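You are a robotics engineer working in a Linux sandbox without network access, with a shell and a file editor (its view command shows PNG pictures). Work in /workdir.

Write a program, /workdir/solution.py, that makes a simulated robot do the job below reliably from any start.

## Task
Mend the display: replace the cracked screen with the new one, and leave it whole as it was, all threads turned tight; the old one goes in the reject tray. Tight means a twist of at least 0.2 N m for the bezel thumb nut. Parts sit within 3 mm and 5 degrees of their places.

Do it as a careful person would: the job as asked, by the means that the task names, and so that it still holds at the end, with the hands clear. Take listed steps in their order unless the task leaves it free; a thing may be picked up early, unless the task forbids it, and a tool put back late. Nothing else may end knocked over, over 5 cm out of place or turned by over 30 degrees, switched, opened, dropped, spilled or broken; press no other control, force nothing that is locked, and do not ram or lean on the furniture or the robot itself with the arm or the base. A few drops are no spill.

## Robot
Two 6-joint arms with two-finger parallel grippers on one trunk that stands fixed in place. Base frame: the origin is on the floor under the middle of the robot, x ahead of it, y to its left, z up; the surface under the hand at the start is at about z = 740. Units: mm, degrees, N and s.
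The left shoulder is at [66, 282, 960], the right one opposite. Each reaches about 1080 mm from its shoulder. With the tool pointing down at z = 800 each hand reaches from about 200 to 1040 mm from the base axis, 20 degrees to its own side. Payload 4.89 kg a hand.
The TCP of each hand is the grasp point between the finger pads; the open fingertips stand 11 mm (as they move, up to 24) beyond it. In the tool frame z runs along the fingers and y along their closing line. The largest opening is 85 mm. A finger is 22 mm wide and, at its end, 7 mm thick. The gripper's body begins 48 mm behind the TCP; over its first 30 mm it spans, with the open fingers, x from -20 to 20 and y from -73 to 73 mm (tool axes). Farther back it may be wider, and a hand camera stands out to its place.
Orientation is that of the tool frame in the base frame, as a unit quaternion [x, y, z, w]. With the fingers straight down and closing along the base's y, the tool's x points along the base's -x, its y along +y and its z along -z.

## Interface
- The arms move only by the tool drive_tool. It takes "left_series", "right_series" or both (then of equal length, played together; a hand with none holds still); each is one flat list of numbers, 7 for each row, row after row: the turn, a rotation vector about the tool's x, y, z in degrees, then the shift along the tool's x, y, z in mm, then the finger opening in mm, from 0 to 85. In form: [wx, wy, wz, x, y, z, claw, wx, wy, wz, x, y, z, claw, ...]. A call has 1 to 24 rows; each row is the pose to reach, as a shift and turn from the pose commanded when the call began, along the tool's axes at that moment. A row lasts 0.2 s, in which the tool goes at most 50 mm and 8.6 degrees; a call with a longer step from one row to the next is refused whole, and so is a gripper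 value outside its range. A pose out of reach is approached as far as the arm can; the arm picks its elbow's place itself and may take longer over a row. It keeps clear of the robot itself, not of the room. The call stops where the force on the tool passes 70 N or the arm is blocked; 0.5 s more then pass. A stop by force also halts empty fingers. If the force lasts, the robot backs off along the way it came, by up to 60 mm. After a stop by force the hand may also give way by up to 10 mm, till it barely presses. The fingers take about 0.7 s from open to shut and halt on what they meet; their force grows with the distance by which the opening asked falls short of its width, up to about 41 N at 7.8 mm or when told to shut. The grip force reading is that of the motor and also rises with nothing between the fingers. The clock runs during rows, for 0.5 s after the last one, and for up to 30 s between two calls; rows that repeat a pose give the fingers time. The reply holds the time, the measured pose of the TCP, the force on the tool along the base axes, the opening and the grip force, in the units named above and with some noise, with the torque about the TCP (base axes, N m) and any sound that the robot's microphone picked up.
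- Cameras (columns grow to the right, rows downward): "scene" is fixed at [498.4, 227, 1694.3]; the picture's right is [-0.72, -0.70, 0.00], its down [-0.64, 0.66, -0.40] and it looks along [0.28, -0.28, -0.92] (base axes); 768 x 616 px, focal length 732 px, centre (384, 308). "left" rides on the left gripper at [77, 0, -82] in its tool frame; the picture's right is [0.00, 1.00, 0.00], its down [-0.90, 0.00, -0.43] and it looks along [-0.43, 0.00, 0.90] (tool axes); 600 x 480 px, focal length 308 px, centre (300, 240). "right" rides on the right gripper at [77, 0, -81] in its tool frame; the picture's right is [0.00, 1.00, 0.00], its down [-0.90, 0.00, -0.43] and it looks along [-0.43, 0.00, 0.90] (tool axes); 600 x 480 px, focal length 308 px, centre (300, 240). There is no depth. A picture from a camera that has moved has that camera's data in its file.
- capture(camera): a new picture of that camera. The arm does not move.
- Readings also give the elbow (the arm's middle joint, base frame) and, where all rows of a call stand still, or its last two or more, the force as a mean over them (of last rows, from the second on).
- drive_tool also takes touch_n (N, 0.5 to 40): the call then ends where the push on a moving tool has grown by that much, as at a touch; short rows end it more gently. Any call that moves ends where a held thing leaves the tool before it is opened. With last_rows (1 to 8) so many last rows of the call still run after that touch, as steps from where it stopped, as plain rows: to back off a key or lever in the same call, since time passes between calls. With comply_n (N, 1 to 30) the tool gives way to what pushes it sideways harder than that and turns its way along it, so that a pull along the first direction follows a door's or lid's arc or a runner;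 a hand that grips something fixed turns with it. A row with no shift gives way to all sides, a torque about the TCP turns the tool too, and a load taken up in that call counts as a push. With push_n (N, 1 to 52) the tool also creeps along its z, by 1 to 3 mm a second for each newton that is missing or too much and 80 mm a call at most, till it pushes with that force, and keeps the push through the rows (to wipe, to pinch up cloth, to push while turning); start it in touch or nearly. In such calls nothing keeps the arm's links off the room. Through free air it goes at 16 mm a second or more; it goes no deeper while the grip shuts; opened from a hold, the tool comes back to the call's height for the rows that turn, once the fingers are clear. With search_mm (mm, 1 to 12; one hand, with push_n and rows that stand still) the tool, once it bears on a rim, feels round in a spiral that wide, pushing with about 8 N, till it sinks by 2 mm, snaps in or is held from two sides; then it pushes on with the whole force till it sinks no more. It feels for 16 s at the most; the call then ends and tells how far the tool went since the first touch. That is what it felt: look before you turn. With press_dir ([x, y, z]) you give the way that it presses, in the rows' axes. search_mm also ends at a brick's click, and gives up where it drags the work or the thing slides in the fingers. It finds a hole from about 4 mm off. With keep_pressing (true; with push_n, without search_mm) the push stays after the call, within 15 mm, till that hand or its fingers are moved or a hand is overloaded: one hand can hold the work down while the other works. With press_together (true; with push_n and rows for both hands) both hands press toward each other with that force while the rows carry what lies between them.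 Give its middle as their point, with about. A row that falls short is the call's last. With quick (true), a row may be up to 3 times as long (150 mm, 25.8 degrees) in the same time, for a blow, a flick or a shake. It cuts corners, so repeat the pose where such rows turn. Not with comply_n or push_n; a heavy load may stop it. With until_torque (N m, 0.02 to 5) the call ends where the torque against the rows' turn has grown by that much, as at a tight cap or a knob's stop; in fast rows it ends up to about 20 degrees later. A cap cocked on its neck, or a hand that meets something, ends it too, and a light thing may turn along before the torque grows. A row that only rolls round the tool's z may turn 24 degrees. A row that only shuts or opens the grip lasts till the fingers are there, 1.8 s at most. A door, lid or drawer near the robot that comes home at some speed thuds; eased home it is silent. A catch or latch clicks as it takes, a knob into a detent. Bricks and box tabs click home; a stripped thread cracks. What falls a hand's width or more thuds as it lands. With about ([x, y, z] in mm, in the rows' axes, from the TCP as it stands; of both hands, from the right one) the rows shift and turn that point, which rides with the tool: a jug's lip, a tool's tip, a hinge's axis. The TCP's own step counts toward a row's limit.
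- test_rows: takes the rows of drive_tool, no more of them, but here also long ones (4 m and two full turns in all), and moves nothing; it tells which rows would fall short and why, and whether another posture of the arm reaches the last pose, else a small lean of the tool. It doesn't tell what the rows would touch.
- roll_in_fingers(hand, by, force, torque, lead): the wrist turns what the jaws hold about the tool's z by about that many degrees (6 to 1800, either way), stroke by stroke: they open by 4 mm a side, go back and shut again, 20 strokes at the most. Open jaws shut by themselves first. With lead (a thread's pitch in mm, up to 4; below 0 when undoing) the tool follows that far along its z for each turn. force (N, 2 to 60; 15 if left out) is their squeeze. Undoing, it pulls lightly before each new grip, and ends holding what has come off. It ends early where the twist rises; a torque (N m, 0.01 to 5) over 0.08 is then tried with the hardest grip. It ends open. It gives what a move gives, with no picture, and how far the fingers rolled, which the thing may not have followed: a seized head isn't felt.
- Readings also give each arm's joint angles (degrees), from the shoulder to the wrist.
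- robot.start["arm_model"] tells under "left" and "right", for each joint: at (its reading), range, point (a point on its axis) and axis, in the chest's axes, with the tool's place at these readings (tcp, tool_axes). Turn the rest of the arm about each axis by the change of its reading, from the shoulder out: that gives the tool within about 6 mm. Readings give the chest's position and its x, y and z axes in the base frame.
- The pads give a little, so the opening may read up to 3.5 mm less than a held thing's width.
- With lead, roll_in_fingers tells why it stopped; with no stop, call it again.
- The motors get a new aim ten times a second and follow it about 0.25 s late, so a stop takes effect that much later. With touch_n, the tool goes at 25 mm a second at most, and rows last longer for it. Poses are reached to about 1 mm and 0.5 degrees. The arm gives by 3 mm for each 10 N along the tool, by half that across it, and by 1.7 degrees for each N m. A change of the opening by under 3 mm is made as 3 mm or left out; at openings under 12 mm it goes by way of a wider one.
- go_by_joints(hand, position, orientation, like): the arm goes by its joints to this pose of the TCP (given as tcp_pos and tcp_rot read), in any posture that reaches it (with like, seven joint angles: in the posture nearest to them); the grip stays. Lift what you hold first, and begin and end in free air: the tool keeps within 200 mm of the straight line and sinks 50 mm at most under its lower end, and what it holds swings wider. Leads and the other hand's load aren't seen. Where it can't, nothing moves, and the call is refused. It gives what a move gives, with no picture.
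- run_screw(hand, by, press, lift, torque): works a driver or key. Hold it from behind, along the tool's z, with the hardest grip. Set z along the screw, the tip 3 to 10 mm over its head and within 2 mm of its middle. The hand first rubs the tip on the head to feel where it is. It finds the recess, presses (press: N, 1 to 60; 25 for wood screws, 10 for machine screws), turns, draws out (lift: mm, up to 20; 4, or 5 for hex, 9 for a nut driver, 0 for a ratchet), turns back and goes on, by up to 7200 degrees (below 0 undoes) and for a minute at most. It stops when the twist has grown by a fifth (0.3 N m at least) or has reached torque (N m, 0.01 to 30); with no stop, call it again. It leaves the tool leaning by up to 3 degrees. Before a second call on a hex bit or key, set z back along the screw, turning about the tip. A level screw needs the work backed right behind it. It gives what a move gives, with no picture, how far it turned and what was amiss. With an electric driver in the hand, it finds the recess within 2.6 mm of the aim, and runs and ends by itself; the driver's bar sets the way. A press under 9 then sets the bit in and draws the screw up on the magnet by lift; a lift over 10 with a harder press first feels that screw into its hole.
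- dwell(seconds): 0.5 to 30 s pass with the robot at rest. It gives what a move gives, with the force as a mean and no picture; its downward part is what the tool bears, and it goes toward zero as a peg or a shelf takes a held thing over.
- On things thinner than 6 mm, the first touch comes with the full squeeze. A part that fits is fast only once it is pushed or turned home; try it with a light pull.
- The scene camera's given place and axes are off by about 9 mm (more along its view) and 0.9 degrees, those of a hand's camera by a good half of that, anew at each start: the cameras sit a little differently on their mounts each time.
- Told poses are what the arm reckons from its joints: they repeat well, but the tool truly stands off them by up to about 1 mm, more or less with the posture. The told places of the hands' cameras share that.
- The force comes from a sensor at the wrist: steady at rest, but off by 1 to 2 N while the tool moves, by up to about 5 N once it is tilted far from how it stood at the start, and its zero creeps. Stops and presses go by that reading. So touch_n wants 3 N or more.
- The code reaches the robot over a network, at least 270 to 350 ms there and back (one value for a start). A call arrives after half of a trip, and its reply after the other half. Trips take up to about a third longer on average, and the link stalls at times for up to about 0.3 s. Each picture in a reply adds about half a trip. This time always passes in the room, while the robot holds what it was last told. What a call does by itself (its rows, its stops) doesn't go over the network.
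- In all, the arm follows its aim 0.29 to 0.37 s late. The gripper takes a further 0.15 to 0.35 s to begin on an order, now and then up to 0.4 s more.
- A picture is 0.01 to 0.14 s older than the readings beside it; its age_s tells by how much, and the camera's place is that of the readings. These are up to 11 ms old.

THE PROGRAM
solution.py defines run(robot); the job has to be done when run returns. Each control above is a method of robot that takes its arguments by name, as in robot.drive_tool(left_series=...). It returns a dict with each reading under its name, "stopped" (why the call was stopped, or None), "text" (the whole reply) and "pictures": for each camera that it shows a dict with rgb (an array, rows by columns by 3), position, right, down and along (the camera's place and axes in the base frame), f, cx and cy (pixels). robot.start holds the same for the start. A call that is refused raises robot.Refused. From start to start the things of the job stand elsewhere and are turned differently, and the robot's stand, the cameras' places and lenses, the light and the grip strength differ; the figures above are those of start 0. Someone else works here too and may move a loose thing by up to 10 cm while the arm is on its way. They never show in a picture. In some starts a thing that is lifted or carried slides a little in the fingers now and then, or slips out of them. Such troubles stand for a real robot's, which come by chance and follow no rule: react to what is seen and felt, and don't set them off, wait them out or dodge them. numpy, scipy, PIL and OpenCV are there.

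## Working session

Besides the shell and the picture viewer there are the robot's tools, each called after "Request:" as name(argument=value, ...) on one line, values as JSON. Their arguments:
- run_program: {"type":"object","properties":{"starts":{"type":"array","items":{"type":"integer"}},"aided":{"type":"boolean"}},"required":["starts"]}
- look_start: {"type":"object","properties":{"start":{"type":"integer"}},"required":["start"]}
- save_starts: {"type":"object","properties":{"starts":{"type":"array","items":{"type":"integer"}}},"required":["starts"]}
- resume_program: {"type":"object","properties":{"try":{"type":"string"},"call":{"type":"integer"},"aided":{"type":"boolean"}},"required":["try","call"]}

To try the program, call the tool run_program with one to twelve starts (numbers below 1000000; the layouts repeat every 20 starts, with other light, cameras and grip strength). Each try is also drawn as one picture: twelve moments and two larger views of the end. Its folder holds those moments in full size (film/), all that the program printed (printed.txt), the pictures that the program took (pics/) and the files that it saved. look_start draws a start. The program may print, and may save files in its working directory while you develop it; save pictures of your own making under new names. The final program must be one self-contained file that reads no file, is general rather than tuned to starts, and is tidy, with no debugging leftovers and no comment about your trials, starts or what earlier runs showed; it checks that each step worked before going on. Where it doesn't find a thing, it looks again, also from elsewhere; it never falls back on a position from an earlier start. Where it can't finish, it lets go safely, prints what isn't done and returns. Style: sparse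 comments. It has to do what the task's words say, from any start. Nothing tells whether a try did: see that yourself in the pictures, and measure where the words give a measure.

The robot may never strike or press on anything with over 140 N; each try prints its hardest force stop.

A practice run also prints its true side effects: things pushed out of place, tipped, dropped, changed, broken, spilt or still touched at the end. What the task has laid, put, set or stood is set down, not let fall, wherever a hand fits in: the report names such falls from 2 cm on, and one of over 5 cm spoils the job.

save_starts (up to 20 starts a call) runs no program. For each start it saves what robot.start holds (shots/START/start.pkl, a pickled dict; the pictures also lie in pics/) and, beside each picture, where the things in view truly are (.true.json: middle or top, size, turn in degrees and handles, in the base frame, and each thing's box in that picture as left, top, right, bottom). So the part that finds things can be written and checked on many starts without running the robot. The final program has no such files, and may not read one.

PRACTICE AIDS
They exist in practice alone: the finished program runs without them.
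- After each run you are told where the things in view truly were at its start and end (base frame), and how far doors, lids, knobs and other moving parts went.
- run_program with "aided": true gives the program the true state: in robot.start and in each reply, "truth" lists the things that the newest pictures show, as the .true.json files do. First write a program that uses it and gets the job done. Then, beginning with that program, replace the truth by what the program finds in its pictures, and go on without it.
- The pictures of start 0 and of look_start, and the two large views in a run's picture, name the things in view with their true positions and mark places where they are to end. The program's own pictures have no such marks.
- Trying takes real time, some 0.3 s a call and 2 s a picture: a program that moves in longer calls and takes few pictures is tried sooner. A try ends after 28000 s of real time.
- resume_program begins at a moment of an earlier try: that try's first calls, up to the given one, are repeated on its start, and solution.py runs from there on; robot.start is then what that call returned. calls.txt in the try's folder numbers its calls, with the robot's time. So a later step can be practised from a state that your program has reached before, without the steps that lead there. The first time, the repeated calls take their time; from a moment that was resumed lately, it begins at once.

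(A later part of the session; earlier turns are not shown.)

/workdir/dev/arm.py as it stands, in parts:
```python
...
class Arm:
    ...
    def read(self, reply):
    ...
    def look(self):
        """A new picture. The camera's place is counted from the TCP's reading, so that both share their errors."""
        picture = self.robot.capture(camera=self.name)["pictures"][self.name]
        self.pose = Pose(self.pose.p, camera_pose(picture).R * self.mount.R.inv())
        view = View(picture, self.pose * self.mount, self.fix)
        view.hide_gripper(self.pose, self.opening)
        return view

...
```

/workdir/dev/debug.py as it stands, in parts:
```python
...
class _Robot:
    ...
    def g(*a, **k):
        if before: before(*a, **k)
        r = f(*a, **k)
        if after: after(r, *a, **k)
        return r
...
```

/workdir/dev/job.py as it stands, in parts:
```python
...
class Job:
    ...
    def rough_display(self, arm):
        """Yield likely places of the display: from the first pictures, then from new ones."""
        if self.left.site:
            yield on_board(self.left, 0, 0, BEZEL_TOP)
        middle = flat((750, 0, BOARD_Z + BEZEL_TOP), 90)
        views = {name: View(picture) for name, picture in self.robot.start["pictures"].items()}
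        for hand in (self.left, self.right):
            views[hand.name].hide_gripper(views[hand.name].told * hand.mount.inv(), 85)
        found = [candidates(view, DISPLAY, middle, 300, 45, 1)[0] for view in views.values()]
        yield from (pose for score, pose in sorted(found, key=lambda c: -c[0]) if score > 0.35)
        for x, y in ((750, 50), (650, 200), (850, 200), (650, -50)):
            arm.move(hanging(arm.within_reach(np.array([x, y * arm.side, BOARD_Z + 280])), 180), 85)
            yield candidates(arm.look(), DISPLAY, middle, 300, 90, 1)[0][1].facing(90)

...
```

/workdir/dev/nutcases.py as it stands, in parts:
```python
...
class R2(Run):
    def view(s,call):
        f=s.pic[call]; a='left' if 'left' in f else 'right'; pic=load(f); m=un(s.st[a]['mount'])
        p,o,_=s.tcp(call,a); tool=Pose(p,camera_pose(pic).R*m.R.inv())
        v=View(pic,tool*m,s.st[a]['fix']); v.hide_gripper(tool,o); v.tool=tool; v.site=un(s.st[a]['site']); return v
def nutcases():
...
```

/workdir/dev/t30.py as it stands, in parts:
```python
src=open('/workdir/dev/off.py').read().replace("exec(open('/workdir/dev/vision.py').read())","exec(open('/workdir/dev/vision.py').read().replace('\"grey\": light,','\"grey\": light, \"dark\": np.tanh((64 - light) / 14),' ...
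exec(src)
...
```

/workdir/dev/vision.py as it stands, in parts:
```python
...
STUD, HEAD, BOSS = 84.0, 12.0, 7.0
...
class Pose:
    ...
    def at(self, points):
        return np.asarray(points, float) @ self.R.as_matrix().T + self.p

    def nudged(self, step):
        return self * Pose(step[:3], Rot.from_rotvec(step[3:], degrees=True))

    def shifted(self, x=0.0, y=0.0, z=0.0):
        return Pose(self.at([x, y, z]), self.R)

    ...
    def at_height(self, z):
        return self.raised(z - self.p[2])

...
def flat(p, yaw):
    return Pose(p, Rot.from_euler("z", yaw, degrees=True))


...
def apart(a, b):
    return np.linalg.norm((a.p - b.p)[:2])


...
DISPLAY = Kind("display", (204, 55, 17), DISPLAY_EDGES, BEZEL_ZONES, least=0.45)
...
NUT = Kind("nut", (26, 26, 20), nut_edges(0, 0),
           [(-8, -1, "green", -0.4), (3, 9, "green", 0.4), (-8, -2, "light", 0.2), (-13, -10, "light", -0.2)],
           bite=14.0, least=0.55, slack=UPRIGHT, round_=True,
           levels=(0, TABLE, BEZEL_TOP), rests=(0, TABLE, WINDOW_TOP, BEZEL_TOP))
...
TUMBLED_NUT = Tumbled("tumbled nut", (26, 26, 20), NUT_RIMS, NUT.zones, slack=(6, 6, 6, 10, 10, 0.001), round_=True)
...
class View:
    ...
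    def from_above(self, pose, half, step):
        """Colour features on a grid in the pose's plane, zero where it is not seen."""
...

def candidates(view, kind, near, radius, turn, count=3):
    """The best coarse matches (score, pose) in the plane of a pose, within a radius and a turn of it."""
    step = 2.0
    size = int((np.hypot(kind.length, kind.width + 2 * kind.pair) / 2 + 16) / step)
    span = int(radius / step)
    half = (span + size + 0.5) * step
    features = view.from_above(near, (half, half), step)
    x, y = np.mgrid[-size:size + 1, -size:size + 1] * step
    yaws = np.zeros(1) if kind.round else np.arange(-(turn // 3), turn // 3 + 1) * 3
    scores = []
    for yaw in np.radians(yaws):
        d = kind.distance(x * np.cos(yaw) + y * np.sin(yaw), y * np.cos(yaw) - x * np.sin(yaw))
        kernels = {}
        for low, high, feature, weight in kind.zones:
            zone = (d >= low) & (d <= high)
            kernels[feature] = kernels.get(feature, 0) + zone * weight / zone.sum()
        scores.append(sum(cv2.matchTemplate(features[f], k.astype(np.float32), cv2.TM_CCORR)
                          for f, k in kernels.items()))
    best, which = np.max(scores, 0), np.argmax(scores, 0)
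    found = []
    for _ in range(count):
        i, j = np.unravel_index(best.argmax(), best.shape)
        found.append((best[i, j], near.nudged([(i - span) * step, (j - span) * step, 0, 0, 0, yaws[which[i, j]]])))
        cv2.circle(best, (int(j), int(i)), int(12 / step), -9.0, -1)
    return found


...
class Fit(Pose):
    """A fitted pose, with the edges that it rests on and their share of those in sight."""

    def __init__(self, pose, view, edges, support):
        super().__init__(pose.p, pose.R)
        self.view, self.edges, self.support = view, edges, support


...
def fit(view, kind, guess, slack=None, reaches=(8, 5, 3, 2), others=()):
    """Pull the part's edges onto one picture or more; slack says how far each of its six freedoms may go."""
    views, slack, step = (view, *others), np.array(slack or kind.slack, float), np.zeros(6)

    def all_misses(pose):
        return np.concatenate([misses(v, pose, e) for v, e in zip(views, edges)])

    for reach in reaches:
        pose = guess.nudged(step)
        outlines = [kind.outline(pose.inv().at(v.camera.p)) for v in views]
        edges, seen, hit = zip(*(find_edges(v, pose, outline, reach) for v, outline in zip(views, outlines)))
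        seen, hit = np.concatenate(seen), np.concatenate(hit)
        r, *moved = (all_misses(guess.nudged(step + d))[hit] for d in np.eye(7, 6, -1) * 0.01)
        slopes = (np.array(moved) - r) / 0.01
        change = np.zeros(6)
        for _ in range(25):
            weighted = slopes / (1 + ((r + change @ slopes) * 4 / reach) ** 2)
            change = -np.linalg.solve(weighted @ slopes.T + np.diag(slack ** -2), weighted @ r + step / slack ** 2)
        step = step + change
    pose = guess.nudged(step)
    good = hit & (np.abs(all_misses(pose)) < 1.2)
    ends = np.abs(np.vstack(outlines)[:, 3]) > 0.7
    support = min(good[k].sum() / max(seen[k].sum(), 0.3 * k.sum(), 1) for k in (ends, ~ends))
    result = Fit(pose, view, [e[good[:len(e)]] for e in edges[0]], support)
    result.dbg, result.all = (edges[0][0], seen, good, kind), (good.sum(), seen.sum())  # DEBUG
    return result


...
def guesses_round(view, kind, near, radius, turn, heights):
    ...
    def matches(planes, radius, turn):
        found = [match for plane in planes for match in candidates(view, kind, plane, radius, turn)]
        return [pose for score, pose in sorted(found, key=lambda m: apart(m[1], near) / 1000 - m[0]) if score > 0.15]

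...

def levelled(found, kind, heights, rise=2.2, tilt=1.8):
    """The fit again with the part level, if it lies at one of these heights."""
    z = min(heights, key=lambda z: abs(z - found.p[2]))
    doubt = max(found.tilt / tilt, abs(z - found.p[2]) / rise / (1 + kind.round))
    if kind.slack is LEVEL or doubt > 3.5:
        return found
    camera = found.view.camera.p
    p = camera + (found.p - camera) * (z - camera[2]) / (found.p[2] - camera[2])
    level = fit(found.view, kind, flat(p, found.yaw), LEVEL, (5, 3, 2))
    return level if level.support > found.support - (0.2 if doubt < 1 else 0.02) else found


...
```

```bash
cd /workdir; cp dev/vision.py dev/vision_v5.py; python - <<'E'
import re
s=open('dev/vision.py').read()
s=s.replace('''    """A fitted pose, with the edges that it rests on and their share of those in sight."""

    def __init__(self, pose, view, edges, support):
        super().__init__(pose.p, pose.R)
        self.view, self.edges, self.support = view, edges, support
''','''    """A fitted pose, the edges that it rests on, their share of those in sight, and their lead over the rest."""

    def __init__(self, pose, view, edges, support, lead):
        super().__init__(pose.p, pose.R)
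        self.view, self.edges, self.support, self.lead = view, edges, support, lead
''')
s=s.replace('''for e in edges[0]], support)
    result.dbg, result.all = (edges[0][0], seen, good, kind), (good.sum(), seen.sum())  # DEBUG
''','''for e in edges[0]], support, 2 * good.sum() - seen.sum())
    result.dbg = (edges[0][0], seen, good, kind)  # DEBUG
''')
s=s.replace('''def levelled(found''','''def tumbled_nuts(views, near, radius, heights):
    """Fits of a nut that lies any way up near a place, the best first."""

    def best_at(p):
        guesses = [flat(p, azimuth).nudged([0, 0, 0, 0, tilt, 0]).shifted(z=HEAD / 2)
                   for tilt in (0, 51, 90, 180) for azimuth in range(0, 360, 30 if tilt % 180 else 360)]
        return max((fit(views[0], TUMBLED_NUT, guess, others=views[1:]) for guess in guesses), key=lambda f: f.lead)

    places = [match for z in heights for match in candidates(views[0], NUT, flat(near.p, 0).at_height(z), radius, 0)]
    fits = [best_at(place.p) for score, place in places if score > 0.1]
    fits += [best_at(found.at([0, 0, -HEAD / 2])) for found in fits if found.support > 0.5]
    return sorted(fits, key=lambda found: -found.lead)


def levelled(found''')
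open('dev/vision.py','w').write(s)
E
cat > dev/t40.py <<'E'
exec(open('/workdir/dev/nutcases.py').read())
from multiprocessing import Pool
CS=nutcases(); G=[]
for i in range(0,120,6): G+=[[CS[i+k] for k in ks] for ks in ((3,4,5),(0,),(1,),(2,))]
e=CS[120:]; G+=[[e[2],e[0],e[1]],[e[3],e[4],e[1]],[e[9],e[6],e[8]],[e[12],e[7],e[8]],[e[13],e[15],e[18]],[e[18],e[14],e[21]]]
def work(i):
    R,c,kind,P,t=G[i][0]; vs=[R.view(g[1]) for g in G[i]]; v=vs[0]; P=P+[0,0,v.site.p[2]-750]; rng=np.random.default_rng(i); t0=time.time()
    wide=len(vs)==1
    near=flat(v.tool.p,0) if wide else flat([*(P[:2]+rng.uniform(-20,20,2)),0],0)
    fs=tumbled_nuts(vs,near,150 if wide else 60,[v.site.p[2]+z+15 for z in (0,36)])
    d=lambda f:f'[t{f.tilt:.0f} s{f.support:.2f} l{f.lead} d{np.linalg.norm((f.at([0,0,-10])-P)[:2]):.0f} z{f.at([0,0,-10])[2]-P[2]:.0f}]'
    u=[f for i,f in enumerate(fs) if all(apart(f,o)>15 for o in fs[:i])]
    return f"{R.d[-7:]} {c} {'W' if wide else 'C'} {t} {time.time()-t0:.0f}s "+' '.join(d(f) for f in u[:3])
if __name__=='__main__':
    with Pool(2) as pool:
        for l in pool.imap(work,range(len(G))): print(l)
E
time OMP_NUM_THREADS=1 python dev/t40.py
```

```text
_start0 96 C 0 6s [t1 s0.85 l196 d1 z1] [t77 s0.42 l-11 d43 z-4] [t89 s0.30 l-139 d65 z48]
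_start0 90 W 0 5s [t14 s0.93 l76 d3 z-1] [t98 s0.57 l29 d122 z42]
_start0 92 W 0 4s [t20 s0.87 l63 d1 z6] [t110 s0.63 l52 d173 z10] [t53 s0.50 l27 d168 z42]
_start0 94 W 0 4s [t179 s0.67 l71 d3 z12] [t83 s0.60 l35 d146 z-1] [t52 s0.52 l7 d214 z-0]
_start0 155 C 0 6s [t3 s0.95 l208 d1 z1] [t31 s0.24 l-112 d33 z-8]
_start0 149 W 0 4s [t21 s1.00 l85 d7 z-8] [t58 s0.73 l65 d164 z-18] [t80 s0.67 l57 d41 z-21]
_start0 151 W 0 4s [t66 s0.81 l103 d42 z7] [t2 s0.90 l97 d0 z1] [t61 s0.66 l81 d44 z-28]
_start0 153 W 0 4s [t12 s1.00 l84 d5 z-11] [t92 s0.71 l66 d45 z-2] [t70 s0.72 l63 d184 z-36]
_start1 96 C 51 5s [t52 s0.74 l248 d0 z2] [t100 s0.43 l-2 d66 z-7] [t60 s0.42 l-9 d89 z41]
_start1 90 W 51 4s [t52 s0.87 l95 d0 z1] [t57 s0.61 l43 d169 z4] [t98 s0.59 l32 d122 z41]
_start1 92 W 51 5s [t53 s0.93 l116 d3 z10] [t10 s0.84 l63 d190 z33] [t89 s0.63 l42 d41 z30]
_start1 94 W 51 4s [t52 s0.90 l106 d4 z7] [t104 s0.58 l37 d162 z7] [t25 s0.60 l32 d110 z0]
_start1 155 C 0 9s [t1 s1.00 l220 d1 z1] [t75 s0.50 l25 d50 z-3] [t77 s0.33 l-68 d66 z-6]
_start1 149 W 0 5s [t14 s0.95 l77 d3 z-0] [t78 s0.63 l49 d52 z8] [t80 s0.48 l9 d99 z4]
_start1 151 W 0 6s [t1 s0.86 l90 d5 z6] [t55 s0.67 l51 d51 z1] [t66 s0.66 l48 d53 z2]
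_start1 153 W 0 6s [t54 s0.74 l87 d168 z1] [t14 s0.98 l80 d4 z0] [t92 s0.56 l38 d100 z-2]
start11 96 C 180 10s [t178 s0.90 l258 d1 z2] [t80 s0.52 l75 d37 z-6] [t106 s0.42 l18 d71 z14]
start11 90 W 180 6s [t49 s0.85 l91 d10 z-25] [t78 s0.73 l73 d42 z33] [t99 s0.80 l62 d121 z43]
start11 92 W 180 5s [t45 s0.82 l78 d6 z-22] [t72 s0.74 l64 d179 z6] [t70 s0.68 l64 d22 z36]
start11 94 W 180 6s [t179 s0.93 l131 d2 z-1] [t92 s0.67 l63 d43 z9] [t98 s0.53 l30 d141 z37]
start11 155 C 51 7s [t52 s0.82 l278 d1 z2] [t101 s0.41 l16 d60 z25] [t89 s0.45 l-9 d27 z3]
start11 149 W 51 6s [t52 s0.94 l109 d1 z3] [t98 s0.78 l82 d147 z17] [t78 s0.62 l49 d32 z6]
start11 151 W 51 5s [t51 s0.92 l115 d1 z2] [t58 s0.65 l56 d60 z34] [t64 s0.62 l52 d40 z38]
start11 153 W 51 5s [t179 s0.93 l120 d170 z0] [t54 s0.87 l94 d3 z10] [t81 s0.79 l78 d147 z24]
start12 96 C 0 7s [t2 s0.92 l203 d0 z1] [t77 s0.57 l121 d66 z-10] [t33 s0.18 l-139 d58 z33]
start12 90 W 0 5s [t42 s0.82 l87 d9 z-16] [t99 s0.73 l56 d123 z39] [t99 s0.72 l52 d129 z11]
start12 92 W 0 4s [t21 s0.89 l67 d2 z5] [t52 s0.67 l52 d191 z6] [t68 s0.58 l35 d150 z40]
start12 94 W 0 4s [t2 s0.89 l86 d1 z-1] [t79 s0.60 l32 d191 z-4] [t73 s0.50 l23 d131 z0]
start12 155 C 0 6s [t2 s1.00 l237 d0 z0] [t7 s0.47 l-2 d28 z-12] [t90 s0.31 l-117 d62 z24]
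start12 149 W 0 6s [t18 s1.00 l87 d4 z-5] [t48 s0.69 l78 d132 z41] [t78 s0.65 l51 d70 z7]
start12 151 W 0 6s [t2 s0.94 l105 d0 z-1] [t60 s0.74 l91 d67 z12] [t57 s0.62 l68 d30 z6]
start12 153 W 0 6s [t2 s0.94 l104 d164 z5] [t20 s1.00 l84 d4 z-1] [t90 s0.67 l59 d71 z28]
start13 96 C 0 10s [t1 s0.95 l220 d0 z1] [t78 s0.57 l84 d39 z-5] [t91 s0.38 l0 d87 z29]
start13 90 W 0 7s [t42 s0.78 l89 d9 z-16] [t99 s0.71 l56 d128 z7] [t99 s0.71 l52 d123 z39]
start13 92 W 0 6s [t37 s0.75 l68 d3 z-4] [t58 s0.56 l48 d160 z41] [t113 s0.63 l36 d164 z9]
start13 94 W 0 6s [t2 s0.83 l91 d7 z10] [t81 s0.59 l45 d140 z-10] [t37 s0.58 l30 d208 z2]
start13 155 C 180 12s [t179 s0.89 l240 d0 z0] [t75 s0.62 l146 d66 z-11] [t100 s0.50 l57 d49 z58]
start13 149 W 180 7s [t3 s0.84 l91 d162 z8] [t178 s0.87 l87 d1 z2] [t79 s0.66 l55 d32 z14]
start13 151 W 180 7s [t179 s0.92 l127 d2 z3] [t56 s0.60 l58 d32 z10] [t62 s0.66 l55 d78 z0]
start13 153 W 180 8s [t1 s0.90 l101 d172 z-2] [t47 s0.82 l80 d9 z-25] [t41 s0.76 l56 d156 z23]
start14 97 C 180 10s [t180 s0.90 l252 d1 z2] [t60 s0.45 l2 d81 z37] [t48 s0.37 l-38 d50 z-0]
start14 91 W 180 7s [t42 s0.73 l64 d7 z-25] [t98 s0.70 l57 d129 z1] [t89 s0.59 l26 d125 z4]
start14 93 W 180 6s [t19 s0.84 l64 d3 z-4] [t59 s0.74 l54 d181 z2] [t48 s0.60 l34 d50 z-3]
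start14 95 W 180 6s [t178 s0.87 l114 d1 z1] [t94 s0.64 l51 d146 z7] [t35 s0.50 l17 d216 z4]
start14 156 C 0 9s [t3 s0.99 l234 d0 z1] [t101 s0.40 l21 d52 z-1] [t65 s0.34 l-38 d50 z8]
start14 150 W 0 7s [t177 s0.86 l109 d158 z13] [t19 s1.00 l87 d4 z-4] [t79 s0.59 l43 d54 z7]
start14 152 W 0 8s [t2 s0.91 l101 d4 z6] [t62 s0.80 l54 d78 z35] [t64 s0.69 l51 d54 z7]
start14 154 W 0 6s [t179 s0.87 l111 d169 z1] [t13 s0.98 l80 d2 z0] [t88 s0.49 l11 d93 z43]
start16 96 C 90 8s [t53 s0.50 l55 d4 z-11] [t15 s0.35 l-13 d56 z-6] [t54 s0.45 l-30 d7 z-8]
start16 90 W 90 7s [t87 s0.84 l103 d2 z-6] [t80 s0.69 l65 d57 z22] [t98 s0.66 l35 d135 z2]
start16 92 W 90 7s [t104 s0.77 l103 d6 z-14] [t6 s0.92 l77 d182 z28] [t63 s0.77 l74 d156 z24]
start16 94 W 90 8s [t66 s0.91 l120 d9 z-18] [t95 s0.69 l69 d10 z17] [t81 s0.64 l53 d163 z-8]
start16 155 C 180 10s [t179 s0.95 l282 d0 z2] [t84 s0.44 l3 d36 z6] [t101 s0.38 l-1 d64 z24]
start16 149 W 180 8s [t44 s0.85 l86 d6 z-17] [t78 s0.64 l51 d43 z29] [t78 s0.58 l37 d85 z4]
start16 151 W 180 8s [t177 s0.88 l119 d1 z3] [t60 s0.65 l76 d82 z9] [t112 s0.80 l59 d79 z52]
start16 153 W 180 8s [t55 s0.80 l103 d166 z-13] [t35 s0.85 l86 d7 z-23] [t86 s0.76 l81 d161 z-1]
_start2 97 C 0 8s [t4 s0.92 l220 d1 z1] [t27 s0.43 l-34 d33 z-12] [t92 s0.27 l-150 d71 z24]
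_start2 91 W 0 6s [t20 s1.00 l84 d5 z-5] [t100 s0.71 l52 d128 z6] [t100 s0.71 l52 d129 z6]
_start2 93 W 0 6s [t22 s0.83 l63 d3 z1] [t71 s0.63 l40 d161 z25] [t55 s0.55 l20 d59 z43]
_start2 95 W 0 5s [t2 s0.85 l91 d6 z10] [t95 s0.56 l21 d142 z40] [t21 s0.55 l11 d135 z-5]
_start2 156 C 180 10s [t179 s0.94 l273 d1 z-1] [t12 s0.43 l17 d54 z-12] [t101 s0.46 l17 d72 z-6]
_start2 150 W 180 6s [t179 s0.88 l89 d1 z0] [t100 s0.72 l70 d146 z32] [t77 s0.74 l69 d51 z32]
_start2 152 W 180 7s [t179 s0.86 l116 d0 z0] [t86 s0.71 l63 d52 z-7] [t90 s0.70 l56 d21 z27]
_start2 154 W 180 7s [t2 s0.94 l106 d169 z6] [t44 s0.87 l87 d9 z-29] [t38 s0.81 l59 d160 z23]
_start5 97 C 180 11s [t179 s0.91 l263 d1 z0] [t108 s0.50 l50 d80 z8] [t77 s0.45 l14 d57 z5]
_start5 91 W 180 7s [t7 s0.87 l87 d161 z32] [t170 s0.75 l78 d1 z3] [t94 s0.60 l44 d65 z-17]
_start5 93 W 180 7s [t5 s0.88 l88 d160 z33] [t111 s0.74 l77 d144 z18] [t45 s0.80 l76 d5 z-12]
_start5 95 W 180 7s [t179 s0.89 l117 d1 z2] [t8 s0.70 l51 d64 z-5] [t86 s0.56 l23 d171 z38]
_start5 156 C 51 11s [t52 s0.75 l249 d2 z1] [t40 s0.28 l-132 d42 z-23]
_start5 150 W 51 6s [t179 s0.86 l113 d147 z-36] [t86 s0.70 l79 d26 z2] [t82 s0.60 l37 d44 z3]
_start5 152 W 51 7s [t63 s0.76 l96 d39 z-2] [t54 s0.80 l94 d22 z-37] [t62 s0.68 l87 d45 z-1]
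_start5 154 W 51 7s [t180 s0.91 l120 d148 z-37] [t91 s0.66 l57 d54 z-22] [t52 s0.59 l38 d160 z4]
_start9 97 C 180 9s [t180 s0.92 l266 d0 z0] [t98 s0.41 l-40 d57 z-3] [t19 s0.26 l-58 d65 z1]
_start9 91 W 180 7s [t46 s0.76 l73 d8 z-23] [t80 s0.66 l52 d65 z18] [t100 s0.71 l52 d126 z44]
_start9 93 W 180 6s [t172 s0.85 l77 d1 z3] [t94 s0.61 l38 d58 z16] [t65 s0.47 l11 d125 z8]
_start9 95 W 180 5s [t179 s0.88 l119 d1 z-1] [t70 s0.60 l56 d148 z3] [t68 s0.64 l50 d72 z12]
_start9 156 C 0 8s [t1 s1.00 l217 d0 z0] [t78 s0.42 l-18 d36 z-15] [t42 s0.25 l-155 d67 z26]
_start9 150 W 0 6s [t175 s0.82 l92 d154 z14] [t19 s1.00 l84 d4 z-5] [t78 s0.65 l51 d34 z1]
_start9 152 W 0 6s [t2 s0.89 l96 d0 z-1] [t110 s0.75 l70 d55 z56] [t59 s0.72 l63 d64 z30]
_start9 154 W 0 7s [t56 s0.78 l85 d147 z19] [t19 s1.00 l84 d4 z-3] [t143 s0.78 l63 d164 z12]
_start8 97 C 90 8s [t91 s0.76 l230 d0 z0] [t89 s0.50 l62 d8 z9] [t54 s0.38 l-60 d39 z36]
_start8 99 C 90 8s [t101 s0.61 l126 d4 z6] [t66 s0.48 l5 d34 z-0]
_start3 94 C 159 8s [t159 s0.86 l297 d1 z1] [t90 s0.41 l-32 d72 z19] [t89 s0.28 l-147 d70 z-1]
_start3 103 C 159 8s [t159 s0.89 l314 d1 z1] [t14 s0.16 l-142 d56 z29]
_start3 144 C 51 10s [t52 s0.83 l290 d1 z1] [t15 s0.47 l-6 d75 z-12] [t91 s0.35 l-68 d40 z1]
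_start3 156 C 51 9s [t53 s0.81 l259 d1 z2] [t75 s0.49 l4 d15 z29] [t91 s0.29 l-143 d51 z-13]
real	4m57.128s
user	9m46.221s
sys	0m1.239s
```

```bash
cd /workdir; cat > dev/t41.py <<'E'
exec(open('/workdir/dev/nutcases.py').read())
from multiprocessing import Pool
CS=nutcases(); G=[]
for i in range(0,120,6):
    if CS[i][4] in (90,51): G+=[[CS[i+k] for k in ks] for ks in ((3,4,5),(4,5,3),(5,3,4))]
e=CS[120:]; G+=[[e[2],e[0],e[1]],[e[3],e[4],e[1]],[e[4],e[3],e[2]]]
def tumbled_nuts(views, near, radius, heights, reaches, passes):
    def best_at(p):
        guesses = [flat(p, azimuth).nudged([0, 0, 0, 0, tilt, 0]).shifted(z=HEAD / 2+sh*(tilt%180>0))
                   for tilt in (0, 51, 90, 180) for azimuth in range(0, 360, 30 if tilt % 180 else 360)]
        return max((fit(views[0], TUMBLED_NUT, guess, None,reaches,others=views[1:]) for guess in guesses), key=lambda f: f.lead)
    places = [match for z in heights for match in candidates(views[0], NUT, flat(near.p, 0).at_height(z), radius, 0)]
    fits = [best_at(place.p) for score, place in places if score > 0.1]
    for _ in range(passes):
        b=max(fits,key=lambda f:f.lead); c=b.at([0,0,-HEAD/2]); fits.append(best_at(c))
    return sorted(fits, key=lambda found: -found.lead)
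def work(i):
    global sh
    R,c,kind,P,t=G[i][0]; vs=[R.view(g[1]) for g in G[i]]; v=vs[0]; P=P+[0,0,v.site.p[2]-750]; rng=np.random.default_rng(i); t0=time.time()
    near=flat([*(P[:2]+rng.uniform(-20,20,2)),0],0)
    d=lambda f:f'[t{f.tilt:.0f} s{f.support:.2f} l{f.lead} d{np.linalg.norm((f.at([0,0,-10])-P)[:2]):.0f} z{f.at([0,0,-10])[2]-P[2]:.0f}]'
    out=[]
    for sh,reaches in ((0,(8,5,3,2)),(0,(14,8,5,3,2)),(3,(8,5,3,2)),(3,(14,8,5,3,2))):
        out.append(d(tumbled_nuts(vs,near,60,[v.site.p[2]+z+15 for z in (0,36)],reaches,1)[0]))
    return f"{R.d[-7:]} {c} {t} {time.time()-t0:.0f}s "+' '.join(out)
if __name__=='__main__':
    with Pool(2) as pool:
        for l in pool.imap(work,range(len(G))): print(l)
E
time OMP_NUM_THREADS=1 python dev/t41.py
```

```text
_start1 96 51 45s [t52 s0.74 l249 d0 z2] [t52 s0.74 l258 d0 z2] [t52 s0.73 l252 d0 z2] [t52 s0.73 l250 d0 z2]
_start1 98 51 46s [t52 s0.73 l249 d0 z2] [t52 s0.75 l260 d0 z2] [t52 s0.72 l248 d0 z2] [t52 s0.74 l252 d0 z2]
_start1 100 51 44s [t52 s0.74 l258 d0 z2] [t52 s0.74 l254 d0 z2] [t52 s0.74 l256 d0 z2] [t52 s0.74 l252 d0 z2]
start11 155 51 47s [t52 s0.83 l282 d1 z2] [t52 s0.82 l280 d1 z2] [t52 s0.80 l276 d1 z2] [t52 s0.83 l284 d1 z2]
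start11 157 51 42s [t52 s0.83 l284 d1 z2] [t52 s0.82 l280 d1 z2] [t52 s0.82 l280 d1 z2] [t52 s0.83 l284 d1 z2]
start11 159 51 49s [t52 s0.82 l282 d1 z2] [t52 s0.83 l284 d1 z2] [t51 s0.79 l268 d1 z1] [t52 s0.82 l278 d1 z2]
start16 96 90 41s [t90 s0.62 l116 d3 z-11] [t66 s0.53 l80 d3 z-20] [t90 s0.61 l106 d2 z-7] [t90 s0.70 l217 d0 z2]
start16 98 90 44s [t95 s0.53 l36 d3 z-3] [t59 s0.55 l61 d2 z-31] [t59 s0.54 l69 d5 z-14] [t61 s0.56 l60 d7 z-29]
start16 100 90 40s [t59 s0.60 l81 d6 z-15] [t50 s0.62 l88 d1 z-31] [t52 s0.49 l75 d2 z-9] [t90 s0.79 l226 d0 z3]
_start5 156 51 36s [t53 s0.42 l-28 d16 z-44] [t84 s0.53 l31 d20 z-51] [t84 s0.54 l39 d20 z-51] [t84 s0.53 l33 d20 z-51]
_start5 158 51 36s [t52 s0.78 l257 d1 z1] [t52 s0.75 l250 d2 z1] [t52 s0.77 l253 d1 z1] [t95 s0.53 l40 d2 z5]
_start5 160 51 33s [t52 s0.78 l257 d1 z1] [t52 s0.76 l256 d2 z1] [t93 s0.54 l53 d3 z5] [t52 s0.76 l254 d2 z1]
_start8 97 90 43s [t91 s0.76 l228 d0 z1] [t91 s0.74 l213 d0 z1] [t91 s0.76 l228 d0 z0] [t91 s0.74 l211 d0 z0]
_start8 99 90 37s [t89 s0.76 l250 d1 z1] [t60 s0.67 l165 d4 z-2] [t89 s0.78 l239 d1 z1] [t91 s0.69 l189 d1 z1]
_start8 103 90 33s [t90 s0.79 l247 d0 z1] [t91 s0.78 l245 d0 z1] [t90 s0.79 l249 d0 z1] [t91 s0.78 l245 d0 z1]
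real	5m27.393s
user	10m14.904s
sys	0m0.657s
```

```bash
cd /workdir; python - <<'E'
s=open('dev/vision.py').read()
s=s.replace('''def candidates(view, kind, near, radius, turn, count=3):''','''def candidates(views, kind, near, radius, turn, count=3):''')
s=s.replace('''    features = view.from_above(near, (half, half), step)
''','''    features = [view.from_above(near, (half, half), step) for view in views]
    features = {name: np.mean([each[name] for each in features], 0) for name in features[0]}
''')
s=s.replace("for match in candidates(view, kind, plane, radius, turn)]","for match in candidates([view], kind, plane, radius, turn)]")
a=s.index('def tumbled_nuts'); b=s.index('def levelled')
s=s[:a]+'''def tumbled_nuts(views, near, radius, heights):
    """Fits of a nut that lies any way up near a place, the best first."""

    def best_at(p):
        guesses = [flat(p, azimuth).nudged([0, 0, 0, 0, tilt, 0]).shifted(z=HEAD / 2 + 2)
                   for tilt in (0, 51, 90, 180) for azimuth in range(0, 360, 30 if tilt % 180 else 360)]
        return max((fit(views[0], TUMBLED_NUT, guess, others=views[1:]) for guess in guesses), key=lambda f: f.lead)

    places = [match for z in heights for match in candidates(views, NUT, flat(near.p, 0).at_height(z), radius, 0)]
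    fits = [best_at(place.p) for score, place in sorted(places, key=lambda m: -m[0])[:8] if score > 0.1]
    fits += [best_at(found.at([0, 0, -HEAD / 2])) for found in fits if found.support > 0.5]
    return sorted(fits, key=lambda found: -found.lead)


'''+s[b:]
open('dev/vision.py','w').write(s)
s=open('dev/job.py').read()
s=s.replace("candidates(view, DISPLAY, middle, 300, 45, 1)","candidates([view], DISPLAY, middle, 300, 45, 1)").replace("candidates(arm.look(), DISPLAY","candidates([arm.look()], DISPLAY")
open('dev/job.py','w').write(s)
E
cat > dev/t41.py <<'E'
exec(open('/workdir/dev/nutcases.py').read())
from multiprocessing import Pool
CS=nutcases(); G=[]
for i in range(0,120,6):
    G+=[[CS[i+k] for k in ks] for ks in ((3,4,5),(4,5,3),(5,3,4))[:3 if CS[i][4] in (90,51) else 1]]
e=CS[120:]; G+=[[e[2],e[0],e[1]],[e[3],e[4],e[1]],[e[4],e[3],e[2]],[e[9],e[6],e[8]],[e[12],e[7],e[8]],[e[13],e[15],e[18]],[e[18],e[14],e[21]]]
def work(i):
    R,c,kind,P,t=G[i][0]; vs=[R.view(g[1]) for g in G[i]]; v=vs[0]; P=P+[0,0,v.site.p[2]-750]; rng=np.random.default_rng(i); t0=time.time()
    near=flat([*(P[:2]+rng.uniform(-20,20,2)),0],0)
    d=lambda f:f'[t{f.tilt:.0f} s{f.support:.2f} l{f.lead} d{np.linalg.norm((f.at([0,0,-10])-P)[:2]):.0f} z{f.at([0,0,-10])[2]-P[2]:.0f}]'
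    fs=tumbled_nuts(vs,near,60,[v.site.p[2]+z+13 for z in (0,-10,36)])
    u=[f for i,f in enumerate(fs) if all(apart(f,o)>15 for o in fs[:i])]
    return f"{R.d[-7:]} {c} {t} z{P[2]:.0f} {time.time()-t0:.0f}s "+' '.join(d(f) for f in u[:2])
if __name__=='__main__':
    with Pool(2) as pool:
        for l in pool.imap(work,range(len(G))): print(l)
E
time OMP_NUM_THREADS=1 python dev/t41.py
```

```text
_start0 96 0 z760 11s [t1 s0.85 l195 d1 z1] [t103 s0.47 l56 d42 z-3]
_start0 155 0 z795 12s [t3 s0.95 l209 d1 z1] [t86 s0.50 l35 d18 z-42]
_start1 96 51 z761 13s [t52 s0.73 l251 d0 z1] [t99 s0.40 l-17 d65 z-4]
_start1 98 51 z761 12s [t52 s0.73 l249 d0 z2] [t100 s0.43 l28 d70 z-15]
_start1 100 51 z761 12s [t52 s0.73 l253 d0 z2] [t64 s0.41 l-7 d95 z-30]
_start1 155 0 z759 13s [t1 s1.00 l220 d1 z1] [t102 s0.46 l79 d50 z0]
start11 96 180 z760 13s [t178 s0.90 l260 d1 z2] [t97 s0.53 l100 d38 z-5]
start11 155 51 z761 11s [t52 s0.82 l278 d1 z2] [t85 s0.48 l22 d27 z4]
start11 157 51 z761 12s [t52 s0.82 l280 d1 z2] [t85 s0.48 l20 d27 z3]
start11 159 51 z761 12s [t52 s0.83 l284 d1 z2] [t86 s0.46 l0 d27 z3]
start12 96 0 z760 13s [t2 s0.92 l203 d0 z1] [t93 s0.52 l62 d22 z-3]
start12 155 0 z760 13s [t2 s1.00 l236 d0 z0] [t85 s0.49 l-1 d24 z4]
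start13 96 0 z759 14s [t1 s0.95 l222 d0 z1] [t78 s0.58 l100 d38 z-3]
start13 155 180 z760 14s [t179 s0.89 l240 d0 z0] [t6 s0.44 l11 d29 z-8]
start14 97 180 z760 11s [t180 s0.90 l252 d1 z2] [t69 s0.43 l2 d80 z-10]
start14 156 0 z759 16s [t3 s0.99 l233 d0 z1] [t75 s0.45 l52 d52 z-2]
start16 96 90 z763 12s [t90 s0.62 l111 d1 z-20] [t102 s0.45 l3 d56 z-9]
start16 98 90 z763 10s [t90 s0.61 l109 d1 z-18] [t102 s0.47 l21 d56 z-9]
start16 100 90 z763 13s [t81 s0.58 l103 d1 z-5] [t92 s0.51 l78 d2 z-19]
start16 155 180 z761 13s [t179 s0.95 l282 d0 z2] [t102 s0.66 l155 d41 z-11]
_start2 97 0 z760 12s [t4 s0.92 l221 d1 z1] [t102 s0.42 l22 d58 z0]
_start2 156 180 z759 14s [t180 s0.94 l276 d1 z-1] [t13 s0.47 l33 d54 z-13]
_start5 97 180 z759 11s [t179 s0.91 l263 d1 z0] [t103 s0.62 l105 d64 z-10]
_start5 156 51 z797 7s [t78 s0.49 l24 d22 z-52] [t39 s0.43 l-15 d18 z-44]
_start5 158 51 z797 7s [t85 s0.53 l27 d20 z-52] [t48 s0.42 l14 d6 z-4]
_start5 160 51 z797 7s [t91 s0.50 l38 d3 z4] [t77 s0.50 l28 d22 z-52]
_start9 97 180 z760 8s [t180 s0.92 l268 d0 z0] [t98 s0.41 l-41 d57 z-7]
_start9 156 0 z760 10s [t5 s1.00 l231 d1 z1] [t89 s0.49 l0 d29 z2]
_start8 97 90 z763 10s [t90 s0.81 l258 d1 z1] [t76 s0.35 l-32 d33 z7]
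_start8 99 90 z763 9s [t89 s0.75 l234 d1 z1] [t112 s0.48 l11 d30 z-1]
_start8 103 90 z763 9s [t91 s0.77 l241 d0 z1] [t82 s0.38 l-68 d38 z24]
_start3 94 159 z764 7s [t159 s0.87 l303 d1 z1] [t87 s0.37 l-92 d70 z-10]
_start3 103 159 z764 10s [t159 s0.87 l304 d1 z1] [t96 s0.56 l67 d16 z-11]
_start3 144 51 z761 10s [t52 s0.84 l296 d1 z1] [t91 s0.39 l-40 d42 z-0]
_start3 156 51 z761 10s [t53 s0.83 l259 d1 z2] [t93 s0.37 l-49 d14 z29]
real	3m23.947s
user	6m34.007s
sys	0m0.876s
```

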